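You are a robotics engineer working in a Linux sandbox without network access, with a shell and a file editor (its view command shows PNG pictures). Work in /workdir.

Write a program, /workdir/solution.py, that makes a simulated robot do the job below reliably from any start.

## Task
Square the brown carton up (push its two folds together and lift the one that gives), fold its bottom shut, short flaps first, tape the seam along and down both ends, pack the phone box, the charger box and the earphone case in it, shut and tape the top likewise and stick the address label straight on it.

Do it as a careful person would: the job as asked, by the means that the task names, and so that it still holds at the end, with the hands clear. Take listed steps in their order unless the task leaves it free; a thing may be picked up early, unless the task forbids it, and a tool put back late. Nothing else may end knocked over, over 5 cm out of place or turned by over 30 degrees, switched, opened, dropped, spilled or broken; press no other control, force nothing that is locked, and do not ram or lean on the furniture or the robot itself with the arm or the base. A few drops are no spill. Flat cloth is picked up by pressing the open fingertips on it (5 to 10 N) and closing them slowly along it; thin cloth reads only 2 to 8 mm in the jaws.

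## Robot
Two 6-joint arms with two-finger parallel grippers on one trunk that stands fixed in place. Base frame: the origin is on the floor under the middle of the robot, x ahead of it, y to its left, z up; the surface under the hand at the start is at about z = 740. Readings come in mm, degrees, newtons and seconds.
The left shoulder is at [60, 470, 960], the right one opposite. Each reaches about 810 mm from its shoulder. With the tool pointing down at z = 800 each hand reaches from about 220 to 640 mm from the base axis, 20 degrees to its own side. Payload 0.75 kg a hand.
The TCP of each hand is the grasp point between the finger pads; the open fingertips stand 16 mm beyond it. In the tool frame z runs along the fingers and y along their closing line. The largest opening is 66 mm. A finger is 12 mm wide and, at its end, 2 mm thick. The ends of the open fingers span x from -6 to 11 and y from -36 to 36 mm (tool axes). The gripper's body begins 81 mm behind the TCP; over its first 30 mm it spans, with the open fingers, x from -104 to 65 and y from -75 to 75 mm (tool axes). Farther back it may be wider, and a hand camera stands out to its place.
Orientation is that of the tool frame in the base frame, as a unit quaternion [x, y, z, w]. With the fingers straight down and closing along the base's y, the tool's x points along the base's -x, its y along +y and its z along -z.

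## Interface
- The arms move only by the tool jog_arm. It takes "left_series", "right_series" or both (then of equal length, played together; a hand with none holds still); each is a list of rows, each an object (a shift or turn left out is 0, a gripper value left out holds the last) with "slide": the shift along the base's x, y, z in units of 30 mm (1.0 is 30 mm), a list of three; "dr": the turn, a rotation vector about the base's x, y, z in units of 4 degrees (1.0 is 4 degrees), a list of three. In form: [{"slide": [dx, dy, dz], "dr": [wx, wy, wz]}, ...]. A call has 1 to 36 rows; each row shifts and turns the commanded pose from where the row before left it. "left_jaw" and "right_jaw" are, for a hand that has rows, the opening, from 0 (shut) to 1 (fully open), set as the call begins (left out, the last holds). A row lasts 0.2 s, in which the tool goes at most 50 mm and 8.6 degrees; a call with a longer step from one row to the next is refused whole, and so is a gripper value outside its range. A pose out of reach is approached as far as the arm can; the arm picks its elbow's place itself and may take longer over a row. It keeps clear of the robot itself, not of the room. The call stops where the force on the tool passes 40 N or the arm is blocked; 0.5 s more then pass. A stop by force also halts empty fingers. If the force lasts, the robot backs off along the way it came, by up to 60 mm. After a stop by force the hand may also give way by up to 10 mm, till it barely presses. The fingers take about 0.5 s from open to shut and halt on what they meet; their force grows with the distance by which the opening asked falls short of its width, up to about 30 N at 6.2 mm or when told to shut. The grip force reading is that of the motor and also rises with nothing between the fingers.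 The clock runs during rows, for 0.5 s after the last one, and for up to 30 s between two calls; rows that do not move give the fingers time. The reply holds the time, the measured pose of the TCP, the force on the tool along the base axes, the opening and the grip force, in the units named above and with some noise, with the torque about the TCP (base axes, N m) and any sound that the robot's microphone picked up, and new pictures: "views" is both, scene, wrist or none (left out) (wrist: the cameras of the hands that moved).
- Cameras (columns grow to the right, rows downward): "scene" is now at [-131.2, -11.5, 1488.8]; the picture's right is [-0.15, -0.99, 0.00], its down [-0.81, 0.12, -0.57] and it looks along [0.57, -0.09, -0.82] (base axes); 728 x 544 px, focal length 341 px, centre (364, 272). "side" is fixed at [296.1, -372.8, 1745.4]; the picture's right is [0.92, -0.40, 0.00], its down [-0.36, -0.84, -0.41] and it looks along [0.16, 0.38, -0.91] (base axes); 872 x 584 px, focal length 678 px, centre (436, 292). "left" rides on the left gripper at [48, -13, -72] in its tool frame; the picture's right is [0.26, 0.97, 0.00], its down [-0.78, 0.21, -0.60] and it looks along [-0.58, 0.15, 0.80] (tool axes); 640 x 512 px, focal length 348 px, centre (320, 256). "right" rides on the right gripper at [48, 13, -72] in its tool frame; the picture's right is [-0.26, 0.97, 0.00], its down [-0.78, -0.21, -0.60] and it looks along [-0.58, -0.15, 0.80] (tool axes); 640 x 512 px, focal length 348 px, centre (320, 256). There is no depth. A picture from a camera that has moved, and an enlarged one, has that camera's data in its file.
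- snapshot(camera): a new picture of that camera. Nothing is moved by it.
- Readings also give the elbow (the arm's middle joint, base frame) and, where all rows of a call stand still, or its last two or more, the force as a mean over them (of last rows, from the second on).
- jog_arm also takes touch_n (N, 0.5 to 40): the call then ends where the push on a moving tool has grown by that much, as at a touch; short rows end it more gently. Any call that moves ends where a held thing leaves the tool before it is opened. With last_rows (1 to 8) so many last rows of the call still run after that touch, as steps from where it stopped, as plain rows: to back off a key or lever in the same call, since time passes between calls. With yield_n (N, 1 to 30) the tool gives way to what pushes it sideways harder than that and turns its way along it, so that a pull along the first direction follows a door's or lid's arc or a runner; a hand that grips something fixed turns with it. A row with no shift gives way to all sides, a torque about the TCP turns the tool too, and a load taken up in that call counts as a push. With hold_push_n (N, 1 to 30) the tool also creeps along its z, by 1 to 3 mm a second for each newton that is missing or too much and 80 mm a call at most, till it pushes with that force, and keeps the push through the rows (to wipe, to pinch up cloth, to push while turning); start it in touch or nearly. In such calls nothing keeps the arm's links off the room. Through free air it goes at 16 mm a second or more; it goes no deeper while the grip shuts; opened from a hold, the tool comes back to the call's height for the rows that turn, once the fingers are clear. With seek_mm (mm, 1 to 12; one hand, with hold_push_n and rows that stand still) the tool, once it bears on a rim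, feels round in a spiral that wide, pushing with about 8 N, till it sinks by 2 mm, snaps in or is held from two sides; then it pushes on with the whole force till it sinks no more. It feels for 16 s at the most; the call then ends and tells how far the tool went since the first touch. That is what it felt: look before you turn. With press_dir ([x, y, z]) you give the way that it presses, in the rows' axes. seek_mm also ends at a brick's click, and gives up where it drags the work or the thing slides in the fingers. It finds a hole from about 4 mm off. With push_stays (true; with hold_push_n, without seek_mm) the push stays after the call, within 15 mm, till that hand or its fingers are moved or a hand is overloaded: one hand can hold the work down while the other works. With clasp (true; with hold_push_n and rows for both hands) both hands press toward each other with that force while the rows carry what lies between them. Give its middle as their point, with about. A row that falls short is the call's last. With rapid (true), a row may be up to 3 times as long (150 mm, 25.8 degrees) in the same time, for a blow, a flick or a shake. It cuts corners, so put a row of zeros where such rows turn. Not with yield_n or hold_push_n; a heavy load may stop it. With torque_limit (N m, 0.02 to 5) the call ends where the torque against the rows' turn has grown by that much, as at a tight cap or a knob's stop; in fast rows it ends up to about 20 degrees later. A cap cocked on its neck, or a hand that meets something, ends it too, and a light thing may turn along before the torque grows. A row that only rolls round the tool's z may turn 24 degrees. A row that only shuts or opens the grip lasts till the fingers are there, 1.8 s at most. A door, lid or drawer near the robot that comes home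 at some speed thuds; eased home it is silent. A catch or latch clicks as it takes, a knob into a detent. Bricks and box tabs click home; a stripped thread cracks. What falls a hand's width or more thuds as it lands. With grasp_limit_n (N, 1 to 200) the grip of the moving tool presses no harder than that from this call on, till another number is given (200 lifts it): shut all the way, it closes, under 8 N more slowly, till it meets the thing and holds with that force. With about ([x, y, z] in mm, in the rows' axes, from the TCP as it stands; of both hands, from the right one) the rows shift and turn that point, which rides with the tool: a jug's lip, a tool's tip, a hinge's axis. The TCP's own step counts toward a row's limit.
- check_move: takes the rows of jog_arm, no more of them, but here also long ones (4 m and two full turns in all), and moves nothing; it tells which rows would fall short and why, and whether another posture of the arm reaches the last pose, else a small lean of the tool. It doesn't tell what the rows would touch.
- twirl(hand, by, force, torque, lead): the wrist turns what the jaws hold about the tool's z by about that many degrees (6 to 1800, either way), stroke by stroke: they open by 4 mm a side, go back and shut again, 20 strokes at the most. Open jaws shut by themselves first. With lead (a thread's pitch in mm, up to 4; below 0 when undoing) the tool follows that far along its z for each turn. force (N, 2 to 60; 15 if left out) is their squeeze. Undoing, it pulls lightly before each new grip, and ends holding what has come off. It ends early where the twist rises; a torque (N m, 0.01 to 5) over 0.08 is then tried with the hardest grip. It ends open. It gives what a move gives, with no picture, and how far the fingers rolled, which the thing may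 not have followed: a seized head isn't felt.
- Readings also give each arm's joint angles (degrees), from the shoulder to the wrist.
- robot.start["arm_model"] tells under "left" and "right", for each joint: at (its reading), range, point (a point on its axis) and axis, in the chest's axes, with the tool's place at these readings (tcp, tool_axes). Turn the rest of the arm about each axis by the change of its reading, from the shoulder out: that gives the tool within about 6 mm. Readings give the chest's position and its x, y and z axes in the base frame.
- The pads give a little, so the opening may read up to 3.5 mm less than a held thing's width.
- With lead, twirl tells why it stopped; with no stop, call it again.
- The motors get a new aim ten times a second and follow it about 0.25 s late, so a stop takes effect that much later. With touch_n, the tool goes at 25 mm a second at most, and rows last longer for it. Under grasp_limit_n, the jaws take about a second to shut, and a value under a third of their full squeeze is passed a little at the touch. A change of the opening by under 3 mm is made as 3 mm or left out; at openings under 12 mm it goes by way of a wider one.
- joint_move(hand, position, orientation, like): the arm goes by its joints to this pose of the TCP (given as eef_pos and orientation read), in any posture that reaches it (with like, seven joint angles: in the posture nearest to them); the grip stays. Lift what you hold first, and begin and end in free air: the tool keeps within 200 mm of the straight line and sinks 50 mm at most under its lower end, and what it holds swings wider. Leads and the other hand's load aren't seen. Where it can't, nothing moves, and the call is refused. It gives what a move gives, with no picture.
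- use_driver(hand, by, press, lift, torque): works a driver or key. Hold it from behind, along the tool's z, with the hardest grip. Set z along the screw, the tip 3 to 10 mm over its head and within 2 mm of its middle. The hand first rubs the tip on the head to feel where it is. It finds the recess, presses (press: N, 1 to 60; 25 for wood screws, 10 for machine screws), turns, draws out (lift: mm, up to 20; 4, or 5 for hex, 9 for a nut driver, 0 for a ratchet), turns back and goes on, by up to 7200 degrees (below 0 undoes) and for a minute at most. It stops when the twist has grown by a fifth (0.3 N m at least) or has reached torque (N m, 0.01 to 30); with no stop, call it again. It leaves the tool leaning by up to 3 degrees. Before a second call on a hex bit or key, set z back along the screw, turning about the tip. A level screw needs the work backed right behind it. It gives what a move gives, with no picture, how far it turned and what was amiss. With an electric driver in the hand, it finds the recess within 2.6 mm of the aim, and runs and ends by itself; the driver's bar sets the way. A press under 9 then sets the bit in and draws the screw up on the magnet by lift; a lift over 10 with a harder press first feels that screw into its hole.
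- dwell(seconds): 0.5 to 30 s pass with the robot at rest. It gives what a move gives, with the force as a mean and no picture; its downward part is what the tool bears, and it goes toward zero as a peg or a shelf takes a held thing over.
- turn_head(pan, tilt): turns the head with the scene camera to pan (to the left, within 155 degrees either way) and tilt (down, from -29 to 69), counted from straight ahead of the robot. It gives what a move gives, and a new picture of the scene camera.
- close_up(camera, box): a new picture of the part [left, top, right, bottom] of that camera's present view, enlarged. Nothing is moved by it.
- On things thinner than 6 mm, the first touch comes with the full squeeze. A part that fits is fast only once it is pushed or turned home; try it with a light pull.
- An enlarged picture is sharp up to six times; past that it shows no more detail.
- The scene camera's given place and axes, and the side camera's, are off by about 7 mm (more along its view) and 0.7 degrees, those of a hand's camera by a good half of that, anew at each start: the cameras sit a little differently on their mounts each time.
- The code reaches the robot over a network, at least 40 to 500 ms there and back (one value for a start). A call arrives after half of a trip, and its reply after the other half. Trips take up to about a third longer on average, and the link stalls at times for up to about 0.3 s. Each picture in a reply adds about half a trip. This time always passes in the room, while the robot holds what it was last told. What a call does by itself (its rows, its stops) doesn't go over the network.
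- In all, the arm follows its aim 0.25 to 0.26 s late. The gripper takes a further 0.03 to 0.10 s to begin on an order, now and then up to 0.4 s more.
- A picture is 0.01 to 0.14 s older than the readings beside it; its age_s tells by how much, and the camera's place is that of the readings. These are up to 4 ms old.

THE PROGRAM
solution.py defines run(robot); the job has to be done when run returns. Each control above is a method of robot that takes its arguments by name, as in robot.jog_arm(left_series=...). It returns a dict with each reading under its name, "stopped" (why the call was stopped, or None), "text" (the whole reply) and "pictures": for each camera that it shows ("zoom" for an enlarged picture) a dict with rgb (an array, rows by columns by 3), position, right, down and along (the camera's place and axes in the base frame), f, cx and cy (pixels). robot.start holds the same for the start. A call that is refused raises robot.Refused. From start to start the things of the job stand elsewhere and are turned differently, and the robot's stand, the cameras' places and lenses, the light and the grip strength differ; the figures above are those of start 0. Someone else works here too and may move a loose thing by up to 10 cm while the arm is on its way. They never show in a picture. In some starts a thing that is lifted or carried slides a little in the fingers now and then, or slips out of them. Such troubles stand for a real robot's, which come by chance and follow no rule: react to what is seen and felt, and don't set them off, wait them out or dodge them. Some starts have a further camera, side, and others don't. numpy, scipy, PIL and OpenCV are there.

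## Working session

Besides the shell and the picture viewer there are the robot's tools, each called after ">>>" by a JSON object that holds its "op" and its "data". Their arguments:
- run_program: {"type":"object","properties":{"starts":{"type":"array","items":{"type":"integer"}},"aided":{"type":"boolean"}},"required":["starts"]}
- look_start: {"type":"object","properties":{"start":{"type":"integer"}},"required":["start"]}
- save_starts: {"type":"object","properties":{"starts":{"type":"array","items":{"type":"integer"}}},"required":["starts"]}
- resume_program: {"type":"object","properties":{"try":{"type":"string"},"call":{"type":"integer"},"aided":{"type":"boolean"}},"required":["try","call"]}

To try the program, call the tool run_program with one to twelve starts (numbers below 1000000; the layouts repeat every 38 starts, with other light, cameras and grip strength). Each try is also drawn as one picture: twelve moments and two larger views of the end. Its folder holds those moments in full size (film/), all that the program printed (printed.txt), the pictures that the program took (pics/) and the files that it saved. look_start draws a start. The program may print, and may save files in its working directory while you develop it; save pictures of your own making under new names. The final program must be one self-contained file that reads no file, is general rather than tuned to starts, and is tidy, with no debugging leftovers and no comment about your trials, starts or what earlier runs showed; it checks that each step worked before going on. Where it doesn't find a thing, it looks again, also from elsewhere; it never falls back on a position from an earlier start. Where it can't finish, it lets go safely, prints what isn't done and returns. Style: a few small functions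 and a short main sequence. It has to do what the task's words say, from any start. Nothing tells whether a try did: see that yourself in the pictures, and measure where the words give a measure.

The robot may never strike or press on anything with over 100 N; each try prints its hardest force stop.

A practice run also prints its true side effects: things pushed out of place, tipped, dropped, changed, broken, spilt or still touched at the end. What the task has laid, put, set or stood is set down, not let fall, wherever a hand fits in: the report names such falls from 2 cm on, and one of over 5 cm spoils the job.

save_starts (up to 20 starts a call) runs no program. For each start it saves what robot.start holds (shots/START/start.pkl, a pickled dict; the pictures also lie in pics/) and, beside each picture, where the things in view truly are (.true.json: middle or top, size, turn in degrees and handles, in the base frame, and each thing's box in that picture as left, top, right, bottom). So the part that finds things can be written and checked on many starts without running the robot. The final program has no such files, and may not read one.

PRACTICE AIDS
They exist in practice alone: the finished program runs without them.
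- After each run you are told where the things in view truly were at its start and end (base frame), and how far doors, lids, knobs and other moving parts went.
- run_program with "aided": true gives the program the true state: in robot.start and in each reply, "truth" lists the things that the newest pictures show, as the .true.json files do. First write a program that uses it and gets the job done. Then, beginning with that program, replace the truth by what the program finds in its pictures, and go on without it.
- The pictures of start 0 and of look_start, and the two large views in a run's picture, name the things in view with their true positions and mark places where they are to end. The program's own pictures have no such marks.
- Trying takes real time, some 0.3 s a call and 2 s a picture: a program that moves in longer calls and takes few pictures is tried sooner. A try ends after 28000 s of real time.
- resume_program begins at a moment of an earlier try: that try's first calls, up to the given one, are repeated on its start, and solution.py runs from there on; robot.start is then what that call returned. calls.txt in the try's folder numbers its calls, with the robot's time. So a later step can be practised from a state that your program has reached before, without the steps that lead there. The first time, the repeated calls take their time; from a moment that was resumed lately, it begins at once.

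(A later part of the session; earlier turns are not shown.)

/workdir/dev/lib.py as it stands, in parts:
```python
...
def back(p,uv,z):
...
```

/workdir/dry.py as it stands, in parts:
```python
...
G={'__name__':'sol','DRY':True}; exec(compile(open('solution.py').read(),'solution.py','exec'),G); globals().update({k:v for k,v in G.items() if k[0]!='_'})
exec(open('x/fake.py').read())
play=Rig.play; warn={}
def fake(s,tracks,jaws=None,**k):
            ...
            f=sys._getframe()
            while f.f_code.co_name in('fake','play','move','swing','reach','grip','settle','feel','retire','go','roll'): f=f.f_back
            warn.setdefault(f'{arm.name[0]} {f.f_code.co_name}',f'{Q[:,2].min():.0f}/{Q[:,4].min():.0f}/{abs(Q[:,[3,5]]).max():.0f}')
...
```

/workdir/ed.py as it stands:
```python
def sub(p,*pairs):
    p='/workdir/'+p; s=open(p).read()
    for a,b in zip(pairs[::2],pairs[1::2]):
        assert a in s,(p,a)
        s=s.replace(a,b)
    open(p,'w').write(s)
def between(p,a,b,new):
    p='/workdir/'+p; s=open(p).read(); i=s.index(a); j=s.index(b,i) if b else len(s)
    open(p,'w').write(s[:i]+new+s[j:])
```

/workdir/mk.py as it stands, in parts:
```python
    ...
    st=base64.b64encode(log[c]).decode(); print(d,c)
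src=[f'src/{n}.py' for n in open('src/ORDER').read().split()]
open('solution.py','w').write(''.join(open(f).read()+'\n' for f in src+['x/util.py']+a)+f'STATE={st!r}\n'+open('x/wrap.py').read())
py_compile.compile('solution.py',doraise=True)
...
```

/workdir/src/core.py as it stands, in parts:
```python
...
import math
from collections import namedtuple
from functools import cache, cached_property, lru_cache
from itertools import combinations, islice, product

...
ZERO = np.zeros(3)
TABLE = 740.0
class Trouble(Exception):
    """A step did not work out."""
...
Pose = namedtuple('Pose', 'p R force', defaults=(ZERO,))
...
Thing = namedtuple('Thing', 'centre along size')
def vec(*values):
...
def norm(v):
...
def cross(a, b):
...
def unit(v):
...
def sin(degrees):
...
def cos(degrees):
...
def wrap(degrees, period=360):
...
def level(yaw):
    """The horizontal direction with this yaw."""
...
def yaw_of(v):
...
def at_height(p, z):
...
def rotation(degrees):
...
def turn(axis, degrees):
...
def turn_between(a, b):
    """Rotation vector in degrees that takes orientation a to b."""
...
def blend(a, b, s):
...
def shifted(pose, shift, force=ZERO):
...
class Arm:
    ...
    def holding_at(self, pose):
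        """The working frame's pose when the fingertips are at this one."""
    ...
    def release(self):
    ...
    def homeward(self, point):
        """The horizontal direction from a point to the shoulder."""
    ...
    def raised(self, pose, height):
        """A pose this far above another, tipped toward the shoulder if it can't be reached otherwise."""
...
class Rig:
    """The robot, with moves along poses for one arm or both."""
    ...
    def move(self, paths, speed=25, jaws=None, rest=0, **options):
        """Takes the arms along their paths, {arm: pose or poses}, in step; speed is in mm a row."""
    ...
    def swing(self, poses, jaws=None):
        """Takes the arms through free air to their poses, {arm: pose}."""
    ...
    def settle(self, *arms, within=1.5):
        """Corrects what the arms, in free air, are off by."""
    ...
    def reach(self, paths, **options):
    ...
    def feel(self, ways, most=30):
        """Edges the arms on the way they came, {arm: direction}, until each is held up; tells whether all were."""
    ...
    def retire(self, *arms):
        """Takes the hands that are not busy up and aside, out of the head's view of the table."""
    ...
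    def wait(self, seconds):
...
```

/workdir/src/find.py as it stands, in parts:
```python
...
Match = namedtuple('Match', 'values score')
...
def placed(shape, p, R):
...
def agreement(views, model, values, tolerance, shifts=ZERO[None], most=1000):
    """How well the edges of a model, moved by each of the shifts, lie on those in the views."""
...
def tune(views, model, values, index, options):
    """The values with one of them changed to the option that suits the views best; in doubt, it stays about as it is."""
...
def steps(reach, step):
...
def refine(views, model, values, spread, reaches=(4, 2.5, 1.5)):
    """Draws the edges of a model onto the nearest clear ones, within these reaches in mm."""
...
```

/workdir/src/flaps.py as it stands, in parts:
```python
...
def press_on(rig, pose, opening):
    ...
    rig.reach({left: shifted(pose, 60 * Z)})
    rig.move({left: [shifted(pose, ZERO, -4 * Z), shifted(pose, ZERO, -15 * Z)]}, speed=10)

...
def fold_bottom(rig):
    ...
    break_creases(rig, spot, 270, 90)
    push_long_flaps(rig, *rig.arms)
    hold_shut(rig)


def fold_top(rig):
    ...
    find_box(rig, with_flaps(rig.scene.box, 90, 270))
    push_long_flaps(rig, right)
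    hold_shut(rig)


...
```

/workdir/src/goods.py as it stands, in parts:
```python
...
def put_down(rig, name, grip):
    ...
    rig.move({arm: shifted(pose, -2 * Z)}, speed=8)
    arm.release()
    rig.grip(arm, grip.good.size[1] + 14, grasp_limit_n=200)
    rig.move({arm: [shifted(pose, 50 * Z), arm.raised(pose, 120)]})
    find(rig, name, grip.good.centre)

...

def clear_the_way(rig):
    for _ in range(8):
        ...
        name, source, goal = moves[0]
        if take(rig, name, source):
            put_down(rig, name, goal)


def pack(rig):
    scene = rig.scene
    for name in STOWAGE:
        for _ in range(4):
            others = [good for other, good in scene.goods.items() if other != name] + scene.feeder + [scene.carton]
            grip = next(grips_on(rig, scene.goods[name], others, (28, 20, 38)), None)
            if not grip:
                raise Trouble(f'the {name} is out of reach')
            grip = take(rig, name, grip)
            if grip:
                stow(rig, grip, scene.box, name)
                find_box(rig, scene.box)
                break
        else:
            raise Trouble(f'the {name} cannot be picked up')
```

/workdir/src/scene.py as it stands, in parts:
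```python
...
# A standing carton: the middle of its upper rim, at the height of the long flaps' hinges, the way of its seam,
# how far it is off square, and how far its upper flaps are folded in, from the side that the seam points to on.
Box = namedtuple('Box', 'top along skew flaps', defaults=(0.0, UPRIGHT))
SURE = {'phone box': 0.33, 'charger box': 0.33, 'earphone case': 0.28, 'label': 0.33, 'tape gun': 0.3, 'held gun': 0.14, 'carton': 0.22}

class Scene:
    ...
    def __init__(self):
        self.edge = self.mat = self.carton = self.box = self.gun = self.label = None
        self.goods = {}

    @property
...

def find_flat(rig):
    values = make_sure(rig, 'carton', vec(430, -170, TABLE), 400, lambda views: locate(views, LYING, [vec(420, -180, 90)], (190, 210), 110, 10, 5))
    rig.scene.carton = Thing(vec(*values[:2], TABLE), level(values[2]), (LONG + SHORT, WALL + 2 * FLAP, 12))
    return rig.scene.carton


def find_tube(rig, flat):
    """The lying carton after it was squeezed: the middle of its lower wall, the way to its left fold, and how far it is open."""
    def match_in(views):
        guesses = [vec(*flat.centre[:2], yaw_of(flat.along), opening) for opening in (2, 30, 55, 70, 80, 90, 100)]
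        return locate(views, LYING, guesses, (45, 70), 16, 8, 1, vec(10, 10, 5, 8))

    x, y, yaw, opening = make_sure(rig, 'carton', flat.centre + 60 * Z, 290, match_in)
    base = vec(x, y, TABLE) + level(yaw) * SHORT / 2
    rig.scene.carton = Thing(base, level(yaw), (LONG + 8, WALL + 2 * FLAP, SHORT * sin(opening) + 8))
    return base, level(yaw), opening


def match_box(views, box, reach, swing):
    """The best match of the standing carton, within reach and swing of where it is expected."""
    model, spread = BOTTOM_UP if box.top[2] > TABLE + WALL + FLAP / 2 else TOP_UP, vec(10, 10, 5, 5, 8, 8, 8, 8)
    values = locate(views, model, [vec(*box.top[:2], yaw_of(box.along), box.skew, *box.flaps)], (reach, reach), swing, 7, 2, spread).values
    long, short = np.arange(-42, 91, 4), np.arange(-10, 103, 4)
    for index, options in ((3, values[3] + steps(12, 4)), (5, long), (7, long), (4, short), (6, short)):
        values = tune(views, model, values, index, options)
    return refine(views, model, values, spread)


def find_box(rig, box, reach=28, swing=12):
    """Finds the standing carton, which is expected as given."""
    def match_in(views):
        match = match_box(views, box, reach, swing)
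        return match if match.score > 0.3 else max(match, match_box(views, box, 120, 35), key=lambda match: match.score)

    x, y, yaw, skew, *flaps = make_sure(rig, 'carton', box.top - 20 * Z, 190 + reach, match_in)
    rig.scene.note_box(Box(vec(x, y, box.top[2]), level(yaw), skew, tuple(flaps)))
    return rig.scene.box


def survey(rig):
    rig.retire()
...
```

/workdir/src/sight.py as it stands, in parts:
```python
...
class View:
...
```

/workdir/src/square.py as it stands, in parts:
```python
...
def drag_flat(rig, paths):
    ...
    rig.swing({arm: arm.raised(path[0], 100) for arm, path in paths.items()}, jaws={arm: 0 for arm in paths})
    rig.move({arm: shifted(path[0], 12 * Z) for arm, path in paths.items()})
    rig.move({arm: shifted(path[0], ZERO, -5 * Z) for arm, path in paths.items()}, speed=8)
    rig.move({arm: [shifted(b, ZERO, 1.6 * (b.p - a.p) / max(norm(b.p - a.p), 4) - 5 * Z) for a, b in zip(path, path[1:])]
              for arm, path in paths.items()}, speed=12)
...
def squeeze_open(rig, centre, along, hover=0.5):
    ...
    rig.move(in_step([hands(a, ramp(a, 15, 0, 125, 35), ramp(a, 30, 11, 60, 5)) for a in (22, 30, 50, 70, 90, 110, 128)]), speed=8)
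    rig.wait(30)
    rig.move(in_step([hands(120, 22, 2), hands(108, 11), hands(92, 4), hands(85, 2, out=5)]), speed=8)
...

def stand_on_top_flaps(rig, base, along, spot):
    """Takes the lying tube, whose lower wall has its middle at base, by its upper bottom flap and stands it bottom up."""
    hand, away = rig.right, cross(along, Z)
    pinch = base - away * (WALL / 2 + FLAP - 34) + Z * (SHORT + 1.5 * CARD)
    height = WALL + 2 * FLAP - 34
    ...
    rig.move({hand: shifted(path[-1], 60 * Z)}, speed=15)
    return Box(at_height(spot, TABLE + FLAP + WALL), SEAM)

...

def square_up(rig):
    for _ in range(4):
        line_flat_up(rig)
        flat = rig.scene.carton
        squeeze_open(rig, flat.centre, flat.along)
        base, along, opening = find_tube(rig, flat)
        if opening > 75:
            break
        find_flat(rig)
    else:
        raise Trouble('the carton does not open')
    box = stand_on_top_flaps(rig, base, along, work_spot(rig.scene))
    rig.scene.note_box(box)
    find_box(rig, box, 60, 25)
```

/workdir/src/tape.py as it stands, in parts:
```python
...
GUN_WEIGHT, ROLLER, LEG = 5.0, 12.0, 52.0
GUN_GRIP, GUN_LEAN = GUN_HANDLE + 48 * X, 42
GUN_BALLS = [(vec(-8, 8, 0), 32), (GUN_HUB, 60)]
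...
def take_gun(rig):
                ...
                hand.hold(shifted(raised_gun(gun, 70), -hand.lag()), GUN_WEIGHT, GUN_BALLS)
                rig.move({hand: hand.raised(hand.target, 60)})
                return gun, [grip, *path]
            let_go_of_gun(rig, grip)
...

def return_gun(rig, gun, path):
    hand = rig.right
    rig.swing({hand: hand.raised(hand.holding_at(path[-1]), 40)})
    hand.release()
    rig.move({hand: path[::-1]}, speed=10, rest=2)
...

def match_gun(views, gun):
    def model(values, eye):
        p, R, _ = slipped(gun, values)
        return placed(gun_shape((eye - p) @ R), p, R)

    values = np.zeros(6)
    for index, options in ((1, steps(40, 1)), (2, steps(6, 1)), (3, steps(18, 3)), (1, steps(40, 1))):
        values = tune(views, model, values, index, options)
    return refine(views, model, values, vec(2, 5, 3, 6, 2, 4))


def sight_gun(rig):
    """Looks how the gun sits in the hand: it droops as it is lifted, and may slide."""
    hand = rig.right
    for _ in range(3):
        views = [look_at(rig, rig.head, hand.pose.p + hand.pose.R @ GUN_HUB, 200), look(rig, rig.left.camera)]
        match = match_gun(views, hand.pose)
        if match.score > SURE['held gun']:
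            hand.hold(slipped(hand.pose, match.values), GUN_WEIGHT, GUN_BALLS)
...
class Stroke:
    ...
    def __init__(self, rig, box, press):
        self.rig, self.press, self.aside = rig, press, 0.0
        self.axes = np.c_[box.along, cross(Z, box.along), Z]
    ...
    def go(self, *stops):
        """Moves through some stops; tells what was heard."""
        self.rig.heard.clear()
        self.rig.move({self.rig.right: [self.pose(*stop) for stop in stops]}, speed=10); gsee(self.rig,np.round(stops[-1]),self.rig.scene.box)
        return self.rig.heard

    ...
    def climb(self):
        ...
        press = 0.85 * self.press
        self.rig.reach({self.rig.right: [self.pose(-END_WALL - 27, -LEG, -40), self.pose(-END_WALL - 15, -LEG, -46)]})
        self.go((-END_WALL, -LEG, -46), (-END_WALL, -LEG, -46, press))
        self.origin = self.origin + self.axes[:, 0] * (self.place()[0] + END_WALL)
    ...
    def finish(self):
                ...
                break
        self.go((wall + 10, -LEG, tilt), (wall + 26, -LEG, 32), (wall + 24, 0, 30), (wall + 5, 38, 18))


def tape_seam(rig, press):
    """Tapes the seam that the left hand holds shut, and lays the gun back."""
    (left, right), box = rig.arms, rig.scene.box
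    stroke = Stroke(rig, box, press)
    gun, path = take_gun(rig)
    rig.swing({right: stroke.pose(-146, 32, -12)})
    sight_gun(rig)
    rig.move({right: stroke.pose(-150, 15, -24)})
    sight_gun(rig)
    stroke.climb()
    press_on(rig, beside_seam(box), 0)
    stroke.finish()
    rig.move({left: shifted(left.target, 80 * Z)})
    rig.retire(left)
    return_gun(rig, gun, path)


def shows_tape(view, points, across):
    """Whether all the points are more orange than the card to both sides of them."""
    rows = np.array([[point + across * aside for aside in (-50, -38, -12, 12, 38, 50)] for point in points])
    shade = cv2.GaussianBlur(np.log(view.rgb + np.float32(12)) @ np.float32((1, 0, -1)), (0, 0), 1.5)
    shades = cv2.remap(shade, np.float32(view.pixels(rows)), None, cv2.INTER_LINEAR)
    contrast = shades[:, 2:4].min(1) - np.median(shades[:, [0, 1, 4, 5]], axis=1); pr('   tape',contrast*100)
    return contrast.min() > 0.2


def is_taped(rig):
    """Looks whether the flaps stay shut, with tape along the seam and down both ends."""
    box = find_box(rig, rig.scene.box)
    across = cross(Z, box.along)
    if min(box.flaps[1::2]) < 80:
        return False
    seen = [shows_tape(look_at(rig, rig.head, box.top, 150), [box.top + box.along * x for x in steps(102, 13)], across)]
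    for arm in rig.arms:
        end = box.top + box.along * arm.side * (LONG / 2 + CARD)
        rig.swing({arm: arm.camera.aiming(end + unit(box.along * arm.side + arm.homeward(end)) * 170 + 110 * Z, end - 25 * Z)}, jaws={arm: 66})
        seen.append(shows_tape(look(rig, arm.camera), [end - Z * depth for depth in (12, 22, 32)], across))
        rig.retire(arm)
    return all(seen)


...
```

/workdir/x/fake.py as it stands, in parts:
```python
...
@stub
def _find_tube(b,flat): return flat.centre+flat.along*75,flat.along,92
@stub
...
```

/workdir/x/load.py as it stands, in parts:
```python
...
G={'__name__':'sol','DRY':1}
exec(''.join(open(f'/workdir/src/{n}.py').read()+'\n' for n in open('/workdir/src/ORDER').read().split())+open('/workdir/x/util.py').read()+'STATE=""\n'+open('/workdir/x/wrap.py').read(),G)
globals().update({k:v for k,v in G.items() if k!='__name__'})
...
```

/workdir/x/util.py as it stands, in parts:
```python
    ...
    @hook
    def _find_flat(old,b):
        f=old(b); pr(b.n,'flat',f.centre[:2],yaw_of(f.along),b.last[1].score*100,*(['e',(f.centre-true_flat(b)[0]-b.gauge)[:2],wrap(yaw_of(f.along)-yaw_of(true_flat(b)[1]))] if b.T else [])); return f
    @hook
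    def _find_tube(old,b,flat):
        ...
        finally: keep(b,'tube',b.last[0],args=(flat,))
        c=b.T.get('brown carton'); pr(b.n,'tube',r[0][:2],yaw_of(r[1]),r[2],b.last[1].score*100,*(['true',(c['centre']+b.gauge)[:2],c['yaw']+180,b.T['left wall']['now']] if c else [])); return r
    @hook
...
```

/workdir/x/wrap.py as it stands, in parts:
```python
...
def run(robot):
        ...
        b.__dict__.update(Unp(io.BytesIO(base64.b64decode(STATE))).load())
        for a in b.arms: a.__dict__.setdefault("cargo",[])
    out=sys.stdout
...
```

View /workdir/tmp/a.png

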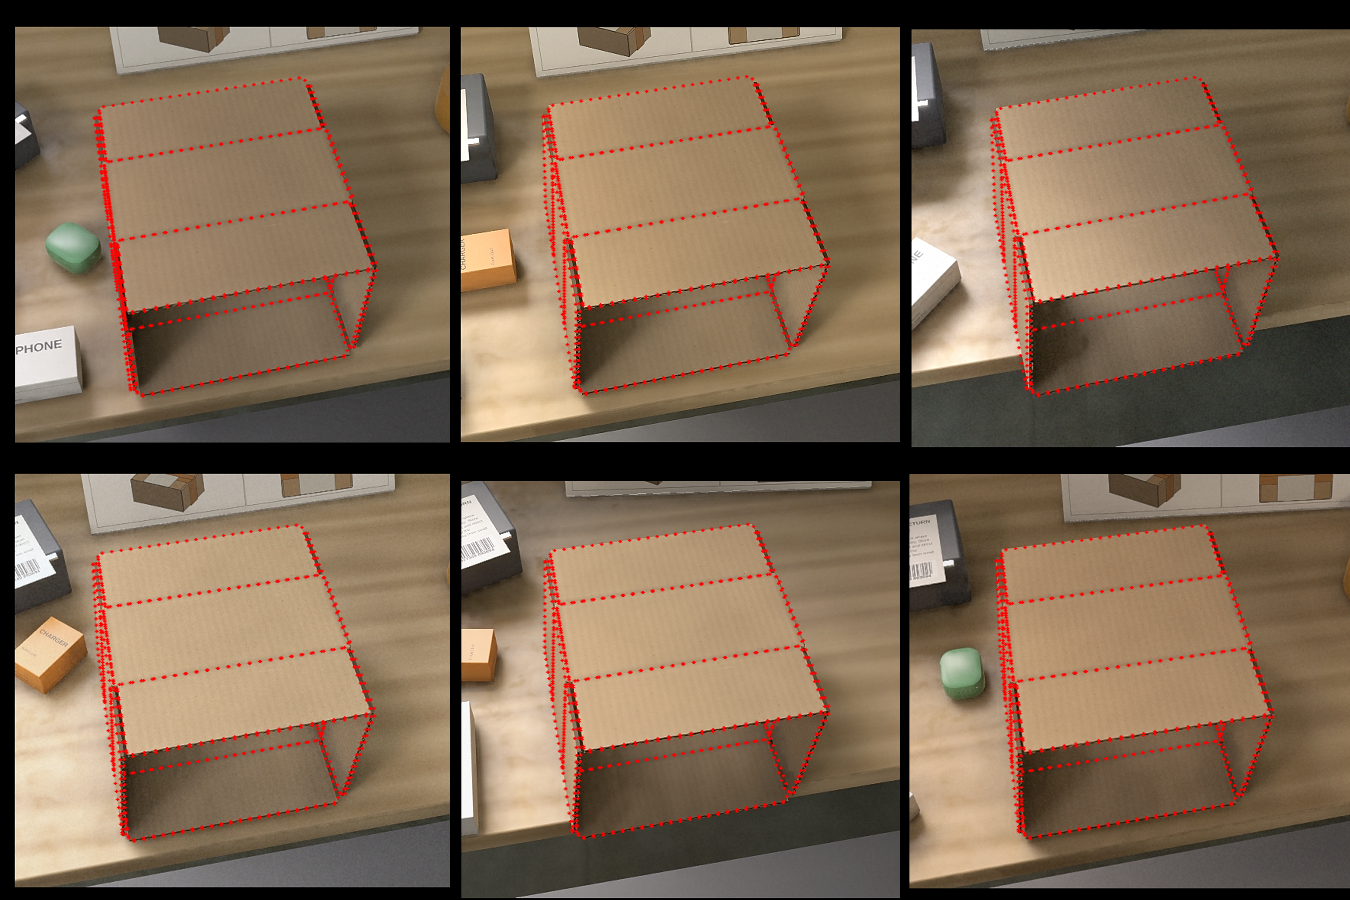

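```bash
cd /workdir && python3 - <<'E'
from ed import *
between('src/scene.py','def find_flat(','def survey(','''def find_flat(rig):
    x, y, yaw = make_sure(rig, 'carton', vec(430, -170, TABLE), 400,
                          lambda views: locate(views, LYING, [vec(420, -240, 90)], (190, 210), 110, 10, 5))
    rig.scene.carton = Thing(vec(x, y, TABLE) + level(yaw) * SHORT / 2, level(yaw), (LONG + SHORT, WALL + 2 * FLAP, 12))
    return rig.scene.carton


def find_tube(rig, flat):
    """The lying carton after it was squeezed: the middle of its upper wall, the way to its left fold, and how far it is open."""
    def match_in(views):
        guesses = [vec(*(flat.centre + flat.along * SHORT * (0.5 - cos(opening)))[:2], yaw_of(flat.along), opening) for opening in (2, 30, 55, 88)]
        values = locate(views, LYING, guesses, (45, 70), 16, 8, 1, spread).values
        return refine(views, LYING, tune(views, LYING, values, 3, np.arange(2, 110, 3)), spread)

    spread = vec(10, 10, 5, 8)
    x, y, yaw, opening = make_sure(rig, 'carton', flat.centre + 60 * Z, 290, match_in)
    roof = vec(x, y, TABLE + SHORT * sin(opening) + 1.5 * CARD)
    rig.scene.carton = Thing(at_height(roof, TABLE), level(yaw), (LONG + 8, WALL + 2 * FLAP, roof[2] - TABLE + 3))
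    return roof, level(yaw), opening


def match_box(views, box, reach, swing, skews=(0,)):
    """The best match of the standing carton, within reach and swing of where it is expected."""
    model, spread = BOTTOM_UP if box.top[2] > TABLE + WALL + FLAP / 2 else TOP_UP, vec(10, 10, 5, 5, 8, 8, 8, 8)
    guesses = [vec(*box.top[:2], yaw_of(box.along), box.skew + skew, *box.flaps) for skew in skews]
    values = locate(views, model, guesses, (reach, reach), swing, 7, 2, spread).values
    long, short = np.arange(-42, 91, 4), np.arange(-10, 103, 4)
    for index, options in ((3, values[3] + steps(9, 3)), (5, long), (7, long), (4, short), (6, short)):
        if index % 2 or min(values[5::2]) < 70:
            values = tune(views, model, values, index, options)
    return refine(views, model, values, spread)


def find_box(rig, box, reach=28, swing=12):
    """Finds the standing carton, which is expected as given."""
    def match_in(views):
        match = match_box(views, box, reach, swing)
        return match if match.score > 0.31 else max(match, match_box(views, box, 120, 35, (-7, 0, 7)), key=lambda match: match.score)

    x, y, yaw, skew, *flaps = make_sure(rig, 'carton', box.top - 20 * Z, 190 + reach, match_in)
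    rig.scene.note_box(Box(vec(x, y, box.top[2]), level(yaw), skew, tuple(flaps)))
    return rig.scene.box


''')
sub('src/scene.py',"'held gun': 0.14, 'carton': 0.22","'held gun': 0.2, 'carton': 0.26")
sub('src/square.py','''def stand_on_top_flaps(rig, base, along, spot):
    """Takes the lying tube, whose lower wall has its middle at base, by its upper bottom flap and stands it bottom up."""''',
'''def stand_on_top_flaps(rig, roof, along, spot):
    """Takes the lying tube, whose upper wall has its middle at roof, by its upper bottom flap and stands it bottom up."""''',
"pinch = base - away * (WALL / 2 + FLAP - 34) + Z * (SHORT + 1.5 * CARD)","pinch = roof - away * (WALL / 2 + FLAP - 34)",
"base, along, opening = find_tube","roof, along, opening = find_tube","stand_on_top_flaps(rig, base, along, work","stand_on_top_flaps(rig, roof, along, work",
"return Box(at_height(spot, TABLE + FLAP + WALL), SEAM)","return Box(at_height(spot, TABLE + FLAP + WALL), SEAM, -6)",
"rig.wait(30)","rig.wait(60)",
'''    rig.move({arm: shifted(path[0], 12 * Z) for arm, path in paths.items()})
    rig.move({arm: shifted(path[0], ZERO, -5 * Z)''','''    rig.reach({arm: shifted(path[0], 12 * Z) for arm, path in paths.items()})
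    rig.move({arm: shifted(path[0], ZERO, -4 * Z)''',"4) - 5 * Z) for a, b","4) - 4 * Z) for a, b")
sub('x/fake.py',"return flat.centre+flat.along*75,flat.along,92","return flat.centre+flat.along*75+155*Z,flat.along,92")
sub('x/util.py',"*(['true',(c['centre']+b.gauge)[:2],c['yaw']+180,b.T['left wall']['now']] if c else [])","*(['true',b.T['left wall']['now']] if c else [])")
between('src/tape.py','def match_gun(','def sight_gun(','''def match_gun(views, gun):
    """How far the gun has turned and slid from this pose; its roll, which shows best, is matched first."""
    def model(values, eye):
        p, R, _ = slipped(gun, values)
        return placed(gun_shape((eye - p) @ R), p, R)

    def with_roll_in_place(turns):
        values = np.r_[turns, (np.eye(3) - rotation(turns)) @ (GUN_HUB - GUN_GRIP) * (1, 1, 0)]
        scores = agreement(views, model, values, 4, slides @ gun.R.T)
        return Match(values + np.r_[ZERO, slides[scores.argmax()]], scores.max())

    slides = np.array(list(product(steps(16, 4), steps(20, 4), steps(8, 4))))
    guesses = [with_roll_in_place(vec(0, droop, twist)) for droop, twist in product(range(-12, 31, 3), (-6, 0, 6))]
    matches = [refine(views, model, guess.values, vec(2, 5, 4, 6, 4, 4)) for guess in sorted(guesses, key=lambda guess: -guess.score)[:4]]
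    return max(matches, key=lambda match: match.score)


''')
E
cat > v/gn.py <<'E'
exec(open('/workdir/v/base.py').read())
for f in sorted(glob.glob(f'/workdir/runs/{sys.argv[1]}/v*_gun.pkl')):
    d=unp(f); b=Body(d['errors']); vs=[b.view(p) for p in d['views']]; gun,g,_=d['args']; t=time.time()
    m=match_gun(vs,gun); h=slipped(gun,m.values); pr(f.split('/runs/')[1][:-8],m.values,m.score*100,'err',g.R.T@(h.p-g.p),g.R.T@turn_between(g.R,h.R),time.time()-t)
E
python3 v/gn.py '1*'
```

```text
111_start0/v229 [-1 18 -1 4 -1 0] 27 err [0 -2 -2] [1 1 -1] 4
111_start0/v235 [1 1 -1 3 1 1] 34 err [1 0 0] [0 0 -1] 5
114_start0/v227 [0 32 0 1 -6 -7] 22 err [-2 -6 3] [2 -2 -1] 5
114_start0/v229 [0 32 0 0 -6 -7] 22 err [-2 -5 0] [3 -1 0] 5
114_start0/v231 [0 32 1 1 -6 -7] 23 err [0 -3 2] [2 -1 1] 5
115_start0/v227 [-1 30 0 7 -1 3] 34 err [1 -1 1] [0 0 0] 4
115_start0/v230 [0 0 0 1 -1 2] 32 err [1 -3 -2] [2 0 -1] 4
117_start0/v486 [0 29 -1 8 0 3] 35 err [1 1 0] [0 1 -1] 4
117_start0/v489 [0 0 1 1 -1 0] 25 err [0 -3 1] [1 -1 -2] 4
118_start0/v496 [0 30 -1 6 -2 1] 36 err [2 2 3] [0 -1 0] 4
118_start0/v499 [0 2 5 3 -5 3] 30 err [5 11 -1] [1 1 4] 4
118_start0/v543 [0 -12 0 0 0 -1] 26 err [1 4 2] [1 -1 0] 4
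118_start0/v546 [0 0 0 1 -1 0] 28 err [0 1 4] [0 0 -1] 3
119_start0/v493 [0 31 -4 -8 -13 -7] 15 err [-13 -23 14] [2 -6 -4] 3
119_start0/v496 [1 2 5 3 -10 6] 34 err [6 12 0] [-1 1 5] 3
120_start0/v495 [-1 8 0 8 0 7] 33 err [2 2 1] [0 0 0] 3
120_start0/v498 [1 1 5 -8 -2 1] 32 err [2 0 3] [0 -1 0] 4
121_start12/v233 [1 10 1 5 0 9] 35 err [3 2 1] [2 0 1] 5
121_start12/v235 [1 10 1 5 0 9] 36 err [3 3 1] [1 0 2] 4
121_start12/v238 [0 6 0 1 2 9] 33 err [-1 -2 -1] [0 1 -1] 3
121_start12/v312 [1 10 2 5 2 7] 35 err [2 7 -2] [1 0 1] 4
121_start12/v315 [1 4 5 3 -4 5] 37 err [4 14 -1] [0 0 5] 4
121_start12/v386 [0 10 -4 3 6 9] 35 err [-3 -3 3] [0 -1 -3] 5
121_start12/v388 [1 10 1 6 -1 9] 36 err [1 4 1] [1 0 1] 4
121_start12/v390 [1 10 0 6 0 9] 35 err [2 6 2] [0 0 2] 3
121_start19/v236 [0 2 0 2 1 7] 34 err [-1 -3 2] [-1 1 0] 3
121_start19/v239 [-1 2 0 0 0 3] 29 err [0 -3 2] [1 1 0] 3
121_start19/v311 [0 1 1 4 -2 7] 38 err [1 5 3] [-1 0 2] 3
121_start19/v314 [-1 3 5 4 -5 3] 33 err [2 8 -2] [2 1 4] 4
121_start19/v391 [0 0 1 4 -2 9] 33 err [1 6 0] [1 1 2] 5
121_start19/v394 [-1 2 -2 -4 -2 6] 32 err [-2 -1 2] [0 1 0] 4
121_start4/v212 [0 12 0 9 0 -5] 32 err [2 2 0] [2 0 1] 5
121_start4/v215 [1 -2 7 7 -4 -3] 33 err [0 0 4] [0 0 0] 4
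```

```bash
cd /workdir && python3 - <<'E'
from ed import *
sub('src/tape.py','''    def with_roll_in_place(turns):
        values = np.r_[turns, (np.eye(3) - rotation(turns)) @ (GUN_HUB - GUN_GRIP) * (1, 1, 0)]''','''    def with_roll_in_place(droop):
        values = np.r_[droop * Y, ZERO]''',
"guesses = [with_roll_in_place(vec(0, droop, twist)) for droop, twist in product(range(-12, 31, 3), (-6, 0, 6))]","guesses = sorted(map(with_roll_in_place, range(-12, 31, 3)), key=lambda guess: -guess.score)",
'''    matches = [refine(views, model, guess.values, vec(2, 5, 4, 6, 4, 4)) for guess in sorted(guesses, key=lambda guess: -guess.score)[:4]]
    return max(matches, key=lambda match: match.score)''','''    return max((refine(views, model, guess.values, vec(2, 5, 2, 6, 4, 4)) for guess in guesses[:4]), key=lambda match: match.score)''',
"steps(16, 4), steps(20, 4), steps(8, 4)","steps(16, 4), steps(12, 4), steps(12, 4)",
"GUN_HANDLE + 48 * X, 42","GUN_HANDLE + 48 * X, 41",
'''                rig.move({hand: hand.raised(hand.target, 60)})
                return gun''','''                return gun''',
'''def return_gun(rig, gun, path):
    hand = rig.right
    rig.swing({hand: hand.raised(hand.holding_at(path[-1]), 40)})
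    hand.release()''','''def carrying(low, high):
    """The gun's path between standing on the table and hanging beside the carton, on which it stays too steep to droop."""
    sweep, turned = (yaw_of(high.R[:, 2]) - yaw_of(low.R[:, 2])) % 360, None
    turned = high._replace(R=turn(Z, -sweep) @ high.R)
    return [Pose(at_height(low.p + (high.p - low.p) * part ** 1.5, ramp(part, 0, low.p[2], 0.1, low.p[2] + 35, 0.7, high.p[2])),
                 turn(Z, sweep * part) @ blend(low, turned, part).R) for part in np.linspace(0, 1, 11)]


def return_gun(rig, gun, path, high):
    hand = rig.right
    rig.move({hand: carrying(shifted(hand.holding_at(path[-1]), 5 * Z), high)[::-1]})
    hand.release()''',
'''    sweep, turned = (yaw_of(high.R[:, 2]) - yaw_of(low.R[:, 2])) % 360, None''','''    sweep = (yaw_of(high.R[:, 2]) - yaw_of(low.R[:, 2])) % 360''',
'''    rig.swing({right: stroke.pose(-146, 32, -12)})
    sight_gun(rig)
    rig.move({right: stroke.pose(-150, 15, -24)})
    sight_gun(rig)
''','''    beside = stroke.pose(-150, 36, -12)
    rig.move({right: carrying(right.target, beside)})
    sight_gun(rig)
    rig.move({right: stroke.pose(-150, 15, -24)})
''',"return_gun(rig, gun, path)\n","return_gun(rig, gun, path, beside)\n",
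"(wall + 5, 38, 18))","(wall + 5, 42, 18))")
between('src/tape.py','def shows_tape(','def is_taped(','''def shows_tape(view, points, across):
    """Whether, to both sides of all the points, something lies that is not of the colour of the card farther out."""
    rows = np.array([[point + across * aside for aside in (-12, 12, -40, 40)] for point in points])
    colours = cv2.remap(cv2.GaussianBlur(np.log(view.rgb + np.float32(12)), (0, 0), 2), np.float32(view.pixels(rows)), None, cv2.INTER_LINEAR)
    contrast = np.linalg.norm(colours[:, :2] - colours[:, 2:], axis=2); pr('   tape',contrast.min(1)*100)
    return contrast.min() > 0.12


''')
sub('x/util.py','''    @hook
    def _find_flat''','''    @hook
    def _shows_tape(old,view,*a): keep(DEV[0],'tape',[view],args=a); return old(view,*a)
    @hook
    def _find_flat''')
E
python3 v/gn.py '12*' | cut -c1-100; cat > tmp/t5.py <<'E'
exec(open('/workdir/v/base.py').read())
for run,s in(('121','19'),('121','12'),('121','28'),('121','4'),('120','0'),('115','0'),('118','0')):
  for b,vs in kept(run,s,'*_box'):
    box=b.scene.box=b.args[0]
    if min(true_flaps(b)[1::2])<80: continue
    m=match_box(vs,box._replace(flaps=SHUT),28,12); v=m.values; t=level(v[2]); top=vec(*v[:2],box.top[2]); pr(b.name,v[4:],m.score*100)
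    shows_tape(vs[0],[top+t*x for x in steps(102,13)],cross(Z,t))
E
python3 tmp/t5.py
```

```text
120_start0/v495 [-1 9 0 8 0 7] 33 err [1 2 1] [0 1 0] 3
120_start0/v498 [1 2 0 -11 4 4] 28 err [-5 -11 0] [0 1 -6] 2
121_start12/v233 [1 11 -1 4 3 11] 32 err [0 -2 -1] [2 1 -1] 3
121_start12/v235 [1 11 -1 4 2 11] 32 err [0 -1 0] [1 1 0] 3
121_start12/v238 [1 6 2 4 6 7] 33 err [3 6 -2] [1 0 1] 2
121_start12/v312 [1 11 -1 3 3 9] 38 err [-1 2 -2] [1 1 -1] 3
121_start12/v315 [1 4 -1 0 5 6] 38 err [-2 3 -2] [0 0 -2] 3
121_start12/v386 [1 11 -2 4 3 10] 38 err [-1 1 1] [0 0 -1] 3
121_start12/v388 [0 11 -2 5 2 11] 38 err [-2 0 0] [1 1 -1] 3
121_start12/v390 [1 11 -2 4 3 11] 38 err [-1 1 1] [0 0 -1] 3
121_start19/v236 [0 2 0 2 1 7] 34 err [-1 -3 2] [-1 1 0] 3
121_start19/v239 [-1 2 0 0 -1 3] 29 err [0 -3 2] [1 1 0] 3
121_start19/v311 [0 1 1 4 -2 7] 38 err [1 4 3] [-1 0 2] 3
121_start19/v314 [-2 3 0 2 2 3] 31 err [-2 0 -1] [1 1 0] 3
121_start19/v391 [1 0 1 4 -2 9] 33 err [1 6 0] [1 1 2] 3
121_start19/v394 [-1 2 -2 -4 -2 6] 31 err [-2 -1 2] [0 1 0] 2
121_start4/v212 [0 12 -1 8 1 -5] 33 err [0 0 0] [2 0 0] 3
121_start4/v215 [1 0 1 3 3 -1] 28 err [-6 -11 1] [0 1 -6] 2
121_19/v210_box [87 90 89 91] 43
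   tape [2 7 1 1 0 0 6 148 126 21 24 38 16 40 24 18 2]
121_19/v221_box [96 90 98 91] 42
   tape [11 8 5 6 8 5 3 5 4 6 7 29 62 115 89 37 104]
121_19/v284_box [94 91 93 92] 40
   tape [40 34 36 37 32 32 33 31 28 26 24 21 19 18 11 8 21]
121_19/v359_box [96 91 94 92] 40
   tape [36 34 35 33 31 33 32 30 27 27 23 20 19 18 11 8 22]
121_19/v440_box [87 91 94 92] 40
   tape [36 36 34 32 34 33 30 30 25 25 21 20 18 11 9 12 27]
121_12/v209_box [88 91 92 91] 46
   tape [18 17 16 12 12 19 19 133 65 5 31 14 8 2 8 4 1]
121_12/v217_box [89 90 92 91] 42
   tape [11 9 7 4 2 4 5 5 1 5 4 8 100 98 42 48 63]
121_12/v283_box [90 91 96 66] 38
   tape [40 40 38 42 40 39 39 37 37 37 34 32 31 29 27 23 15]
121_12/v356_box [88 91 88 66] 37
   tape [40 40 40 41 40 38 40 38 36 35 34 31 30 28 27 20 13]
121_28/v227_box [86 89 93 91] 41
   tape [4 9 10 6 3 3 2 61 150 2 33 29 28 2 5 5 2]
121_28/v238_box [86 90 98 91] 38
   tape [5 4 4 2 1 3 5 4 4 2 0 3 112 63 33 90 45]
121_4/v189_box [86 89 92 90] 46
   tape [3 4 2 1 1 1 3 172 15 52 50 40 36 12 7 5 16]
121_4/v200_box [86 89 92 91] 42
   tape [5 6 6 0 2 4 3 2 1 1 1 2 78 65 63 35 16]
120_0/v538_box [86 85 89 85] 33
   tape [45 45 44 43 42 43 40 39 40 36 40 40 35 33 34 34 32]
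120_0/v604_box [81 85 94 85] 31
   tape [46 45 45 43 6 2 0 10 1 5 1 21 17 19 34 33 33]
115_0/v279_box [87 90 103 92] 30
   tape [38 41 43 40 43 40 40 37 37 37 34 33 34 33 31 29 27]
118_0/v468_box [89 92 100 90] 45
   tape [21 22 13 11 14 19 32 39 30 6 8 6 4 2 6 2 1]
118_0/v479_box [87 92 94 91] 39
   tape [3 2 1 1 3 22 20 18 20 24 16 13 14 45 55 129 24]
118_0/v598_box [2 29 87 59] 21
   tape [45 46 44 45 45 45 43 45 43 44 43 42 43 14 73 55 7]
```

```bash
cd /workdir && cat > tmp/t5.py <<'E'
exec(open('/workdir/v/base.py').read())
def con(view, points, across):
    rows = np.array([[point + across * aside for aside in (-13, 13, -36, 36)] for point in points])
    c = cv2.remap(cv2.GaussianBlur(np.log(view.rgb + np.float32(12)), (0, 0), 2), np.float32(view.pixels(rows)), None, cv2.INTER_LINEAR)
    d=c[:,:2]-c[:,2:]; return d
for run,s,pat in(('121','19','284'),('121','19','440'),('121','12','283'),('121','12','217'),('121','28','238'),('121','4','200'),('120','0','538'),('118','0','479')):
  for b,vs in kept(run,s,pat+'_box'):
    box=b.scene.box=b.args[0]; v=locate(vs,BOTTOM_UP if box.top[2]>880 else TOP_UP,[vec(*box.top[:2],yaw_of(box.along),box.skew,*SHUT)],(28,28),12,7,2,vec(10,10,5,5,8,8,8,8)).values
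    t=level(v[2]); top=vec(*v[:2],box.top[2]); d=con(vs[0],[top+t*x for x in steps(102,13)],cross(Z,t))
    pr(b.name,'RG',(d@(1,-1,0)).min(1)*100,'R',d[...,0].min(1)*100)
E
python3 tmp/t5.py
```

```text
121_19/v284_box RG [18 17 18 16 17 15 16 17 16 15 14 12 12 11 9 8 5] R [7 4 1 2 1 4 3 2 4 1 1 1 2 5 9 10 16]
121_19/v440_box RG [17 17 16 17 17 16 16 16 15 14 13 11 11 10 7 5 2] R [6 3 2 0 1 3 2 4 5 1 1 3 4 6 10 11 16]
121_12/v283_box RG [18 18 17 18 17 18 17 17 17 17 17 16 16 16 14 13 12] R [6 5 4 2 4 5 5 3 5 1 1 2 0 3 5 5 10]
121_12/v217_box RG [0 0 0 0 0 0 0 -1 0 0 0 -3 -18 -3 -5 0 0] R [-6 -6 -6 -7 -6 -7 -7 -7 -4 -3 -2 -5 -75 63 48 -49 -8]
121_28/v238_box RG [-1 0 -1 0 0 0 -1 0 1 0 0 -1 -18 -14 -16 0 -2] R [-1 -1 -3 -3 -1 -2 -3 -2 -2 -1 -1 -10 -92 23 -18 -57 23]
121_4/v200_box RG [-1 0 0 0 0 0 -1 -1 0 0 0 -13 -19 -12 -12 0 -1] R [-2 -2 -4 -3 -2 -2 -3 -1 -2 0 -1 -56 -89 25 -23 -55 13]
120_0/v538_box RG [18 18 18 17 17 17 18 17 17 17 16 17 17 16 16 16 16] R [8 5 6 4 4 5 5 6 5 5 4 2 7 6 5 5 4]
118_0/v479_box RG [0 0 0 0 0 1 0 0 0 1 0 0 0 -2 0 0 0] R [-1 1 1 -1 -2 9 10 9 10 13 8 -8 8 39 -37 -85 38]
```

```bash
cd /workdir && python3 - <<'E'
from ed import *
between('src/tape.py','def tape_seam(',None,'''def tape_seam(rig, press):
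    """Tapes the seam that the left hand holds shut, and lays the gun back."""
    (left, right), box = rig.arms, rig.scene.box
    stroke = Stroke(rig, box, press)
    gun, path = take_gun(rig)
    beside = stroke.pose(-150, 36, -12)
    try:
        rig.move({right: carrying(right.target, beside)})
        sight_gun(rig)
        stroke.climb()
        press_on(rig, beside_seam(box), 0)
        stroke.finish()
    finally:
        if right.width > 12:
            stroke.leave()
            rig.move({left: shifted(left.target, 80 * Z)})
            rig.retire(left)
            return_gun(rig, gun, path, beside)


def shows_tape(view, points, across):
    """Whether it is redder just beside all the points than the card is farther out, on both sides."""
    rows = np.array([[point + across * aside for aside in (-13, 13, -36, 36)] for point in points])
    shade = cv2.GaussianBlur(np.log(view.rgb + np.float32(12)) @ np.float32((1.5, -1, 0)), (0, 0), 2)
    shades = cv2.remap(shade, np.float32(view.pixels(rows)), None, cv2.INTER_LINEAR); pr('   tape',(shades[:, :2] - shades[:, 2:]).min(1)*100)
    return (shades[:, :2] - shades[:, 2:]).min() > 0.055


def is_taped(rig):
    """Looks whether tape lies along the shut seam and down both ends."""
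    box = find_box(rig, rig.scene.box._replace(flaps=SHUT, taped=True))
    across = cross(Z, box.along)
    seen = [shows_tape(look_at(rig, rig.head, box.top, 150), [box.top + box.along * x for x in steps(100, 13)], across)]
    for arm in rig.arms:
        end = box.top + box.along * arm.side * (LONG / 2 + CARD)
        rig.swing({arm: arm.camera.aiming(end + unit(box.along * arm.side + arm.homeward(end)) * 170 + 110 * Z, end - 25 * Z)}, jaws={arm: 66})
        seen.append(shows_tape(look(rig, arm.camera), [end - Z * depth for depth in (14, 23, 32)], across))
        rig.retire(arm)
    return all(seen)


def seal(rig, fold):
    """Shuts the upper flaps, which fold gets ready, and tapes them."""
    for press in (9, 11, 12):
        if min(rig.scene.box.flaps[1::2]) < 45:
            fold(rig)
        else:
            push_long_flaps(rig, *rig.arms)
        hold_shut(rig)
        tape_seam(rig, press)
        if is_taped(rig):
            return
        find_box(rig, rig.scene.box._replace(taped=False))
    raise Trouble('the tape does not stick')
''')
sub('src/tape.py','''        self.rig.reach({self.rig.right: [self.pose(-END_WALL - 27, -LEG, -40), self.pose(-END_WALL - 15, -LEG, -46)]})
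''','''        self.go((-150, 15, -24), (-END_WALL - 27, -LEG, -40), (-END_WALL - 15, -LEG, -46))
        self.rig.settle(self.rig.right)
''','''        self.go((wall + 10, -LEG, tilt), (wall + 26, -LEG, 32), (wall + 24, 0, 30), (wall + 5, 42, 18))
''','''
    def leave(self):
        """Takes the roller off the carton and up."""
        if self.stop:
            (along, _, up), tilt = self.place(), self.stop[2]
            out = math.copysign(1, along)
            if up < 0:
                self.go((along + 10 * out, up, tilt), (along + 26 * out, up, 32 * out), (along + 24 * out, 0, 30 * out))
            self.go((along, 42, 0.45 * tilt))
''','''        self.rig.heard.clear()
''','''        self.rig.heard.clear()
        self.stop = stops[-1]
''',"self.rig, self.press, self.aside = rig, press, 0.0","self.rig, self.press, self.aside, self.stop = rig, press, 0.0, None",
'''    hand = rig.right
    for _ in range(4):
        gun = rig.scene.gun''','''    hand = rig.right
    if not rig.scene.gun:
        find(rig, 'tape gun')
    for _ in range(4):
        gun = rig.scene.gun''')
sub('src/scene.py','''# how far it is off square, and how far its upper flaps are folded in, from the side that the seam points to on.
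Box = namedtuple('Box', 'top along skew flaps', defaults=(0.0, UPRIGHT))''','''# how far it is off square, how far its upper flaps are folded in, from the side that the seam points to on, and whether tape holds them.
Box = namedtuple('Box', 'top along skew flaps taped', defaults=(0.0, UPRIGHT, False))''',
"if index % 2 or min(values[5::2]) < 70:","if not box.taped and (index % 2 or min(values[5::2]) < 70):",
"rig.scene.note_box(Box(vec(x, y, box.top[2]), level(yaw), skew, tuple(flaps)))","rig.scene.note_box(Box(vec(x, y, box.top[2]), level(yaw), skew, tuple(flaps), box.taped))")
sub('src/flaps.py','''    push_long_flaps(rig, *rig.arms)
    hold_shut(rig)
''','''    push_long_flaps(rig, *rig.arms)
''','''    push_long_flaps(rig, right)
    hold_shut(rig)
''','''    push_long_flaps(rig, right)
''',"ZERO, -15 * Z)]","ZERO, -14 * Z)]")
sub('src/goods.py','''def clear_the_way(rig):''','''def fetch(rig, name, grip, deliver):
    """Takes a good and delivers it, or else sets it down where it was; tells whether it was there to be taken."""
    grip = take(rig, name, grip)
    if grip:
        try:
            deliver(grip)
        except Trouble:
            if grip.arm.load and grip.arm.width > 20:
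                rig.move({grip.arm: grip.arm.raised(grip.arm.target, 80)})
                put_down(rig, name, grip)
            raise
    return bool(grip)


def clear_the_way(rig):''','''        if take(rig, name, source):
            put_down(rig, name, goal)
''','''        fetch(rig, name, source, lambda grip: put_down(rig, name, goal))
''')
between('src/goods.py','def pack(rig):',None,'''def pack(rig):
    scene = rig.scene
    for name in STOWAGE:
        for _ in range(4):
            if name in scene.packed:
                break
            find(rig, name, scene.goods[name].centre if name in scene.goods else None)
            others = [good for other, good in scene.goods.items() if other != name] + scene.feeder + [scene.carton]
            grip = next(grips_on(rig, scene.goods[name], others, (28, 20, 38)), None)
            if not grip:
                raise Trouble(f'the {name} is out of reach')
            if fetch(rig, name, grip, lambda grip: stow(rig, grip, scene.box, name)):
                find_box(rig, scene.box)
        if name not in scene.packed:
            raise Trouble(f'the {name} cannot be picked up')
''')
sub('src/goods.py','''    arm.release()
    rig.grip(arm, width + 8, grasp_limit_n=200)
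''','''    arm.release()
    rig.scene.packed.add(name)
    rig.grip(arm, width + 8, grasp_limit_n=200)
''')
sub('src/scene.py',"self.goods = {}\n","self.goods, self.packed = {}, set()\n")
between('src/square.py','def square_up(rig):',None,'''def square_up(rig):
    for _ in range(4):
        for _ in range(2):
            clear_the_way(rig)
            line_flat_up(rig)
        flat = rig.scene.carton
        squeeze_open(rig, flat.centre, flat.along)
        roof, along, opening = find_tube(rig, flat)
        if opening > 75:
            break
        find_flat(rig)
    else:
        raise Trouble('the carton does not open')
    box = stand_on_top_flaps(rig, roof, along, work_spot(rig.scene))
    rig.scene.note_box(box)
    find_box(rig, box, 60, 25)
''')
open('src/job.py','w').write('''# ---------------------------------------------------------------- the job

def let_go(rig):
    """Sets down what the hands still hold, and draws them back from what they touch."""
    for arm in rig.arms:
        with suppress(Trouble):
            if arm.load and arm.width > 12:
                rig.feel({arm: -Z}, most=arm.pose.p[2] - TABLE)
        arm.release()
        with suppress(Trouble):
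            rig.move({arm: arm.pose}, jaws={arm: max(30, arm.width + 12)}, rest=3, grasp_limit_n=200)
            if arm.pose.p[2] < TABLE + 260:
                rig.move({arm: arm.raised(shifted(arm.pose, -45 * arm.pose.R[:, 2]), 40)}, speed=15)
    with suppress(Trouble):
        rig.retire()


def find_carton(rig):
    if rig.scene.box:
        find_box(rig, rig.scene.box)
    elif rig.scene.carton:
        find_flat(rig)


def attempt(rig, step):
    """Tells whether a step worked; after trouble it is taken up again from what is then seen."""
    for retry in range(3):
        try:
            if retry:
                find_carton(rig)
            step(rig)
            return True
        except Trouble as trouble:
            print(f'Trouble: {trouble}'); dev_trouble(rig,trouble)
            let_go(rig)
    return False


STEPS = {
    'calibrate the arms': calibrate,
    'find the things': survey,
    'square the carton up': square_up,
    'shut and tape its bottom': lambda rig: seal(rig, fold_bottom),
    'turn it over': turn_over,
    'spread its top flaps': spread_long_flaps,
    'pack the goods': pack,
    'shut and tape its top': lambda rig: seal(rig, fold_top),
    'stick the label on': stick_label,
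}


def run(robot):
    rig = Rig(robot)
    for done, step in enumerate(STEPS.values()):
        if not attempt(rig, step):
            print('Not done: ' + ', '.join(list(STEPS)[done:]))
            return
    print('The carton is packed, taped and labelled.')
''')
open('src/ORDER','w').write('core sight find scene square goods flaps tape flip label job\n')
sub('src/core.py',"from collections import namedtuple\n","from collections import namedtuple\nfrom contextlib import suppress\n")
open('x/util.py','a').write('''def dev_trouble(b,e):
    if 'DRY' in globals(): raise e
    print('RETRY',b.n,str(e)[:60],where(e)); b.show('at')
def job(b,first=0,last=99):
    for name,step in list(STEPS.items())[first:last]:
        if 'DRY' not in globals(): print(f'== {b.n} {name} {b.r["time"]:.0f}s')
        if not attempt(b,step): print('FAIL',b.n,name); return
''')
open('x/m1.py','w').write('def main(b): job(b)\n')
sub('x/wrap.py','''for a in b.arms: a.__dict__.setdefault("cargo",[])''','''b.scene.__dict__.setdefault("packed",set())''')
sub('dry.py',"'go','roll')","'go','roll','leave')")
E
./mk.py x/m1.py; time ./dry.py $(seq 0 37) | cut -c1-220
```

```text
Trouble: the cameras show too little to calibrate the arms
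dry 25 Trouble('the cameras show too little to calibrate the arms') calibrate:657 < attempt:2003 < dev_trouble:2141 < attempt:2006 < job:2146 85
Still running in the background as job /tmp/bash_jobs.1000/c483f6742b33 (pid 14553).
```

```bash
kill -- -$(cat /tmp/bash_jobs.1000/c483f6742b33/pid); cd /workdir && cat >> x/fake.py <<'E'
for k,v in STEPS.items():
    if v.__name__ in G: STEPS[k]=G[v.__name__]
E
timeout 100 ./mk.py x/m1.py; (timeout 500 ./dry.py $(seq 0 2 37) > tmp/d0.txt & timeout 500 ./dry.py $(seq 1 2 37) > tmp/d1.txt; wait); cat tmp/d0.txt tmp/d1.txt | cut -c1-200
```

```text
dry 25 ok 363 (r spread_long_flaps 101/36/163)
dry 0 ok 365 (r spread_long_flaps 101/36/163)
dry 2 ok 351 (r spread_long_flaps 101/36/163)
dry 4 ok 338 (r spread_long_flaps 101/36/163)
dry 6 ok 367 (r spread_long_flaps 101/36/163)
dry 8 ok 377 (r spread_long_flaps 101/36/163)
dry 10 ok 338 (r spread_long_flaps 101/36/163)
dry 12 ok 364 (r spread_long_flaps 101/36/163)
dry 14 ok 366 (r spread_long_flaps 101/36/163)
dry 16 ok 348 (r spread_long_flaps 101/36/163)
dry 18 ok 351 (r spread_long_flaps 101/36/163)
dry 20 ok 351 (r spread_long_flaps 101/36/163)
dry 22 ok 364 (r spread_long_flaps 101/36/163)
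dry 24 ok 364 (r spread_long_flaps 101/36/163)
dry 26 ok 356 (r spread_long_flaps 101/36/163)
dry 28 ok 363 (r spread_long_flaps 101/36/163)
dry 30 ok 364 (r spread_long_flaps 101/36/163)
dry 32 ok 348 (r spread_long_flaps 101/36/163)
dry 34 ok 378 (r spread_long_flaps 101/36/163)
dry 36 ok 364 (r spread_long_flaps 101/36/163)
dry 1 ok 351 (r spread_long_flaps 101/36/163)
dry 3 ok 364 (r spread_long_flaps 101/36/163)
dry 5 ok 351 (r spread_long_flaps 101/36/163)
dry 7 ok 338 (r spread_long_flaps 101/36/163)
dry 9 ok 338 (r spread_long_flaps 101/36/163)
dry 11 ok 351 (r spread_long_flaps 101/36/163)
dry 13 ok 351 (r spread_long_flaps 101/36/163)
dry 15 ok 351 (r spread_long_flaps 101/36/163)
dry 17 ok 351 (r spread_long_flaps 101/36/163)
dry 19 ok 351 (l push_short_flaps 44/58/10)
dry 21 ok 365 (r spread_long_flaps 101/36/163)
dry 23 ok 338 (r spread_long_flaps 101/36/163)
dry 25 ok 363 (r spread_long_flaps 101/36/163)
dry 27 ok 363 (r spread_long_flaps 101/36/163)
dry 29 ok 361 (r spread_long_flaps 101/36/163)
dry 31 ok 338 (r spread_long_flaps 101/36/163)
dry 33 ok 338 (r spread_long_flaps 101/36/163)
dry 35 ok 385 (r take_gun 81/52/174) (r let_go_of_gun 117/16/168) (r spread_long_flaps 101/36/163)
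dry 37 ok 370 (r spread_long_flaps 101/36/163)
```

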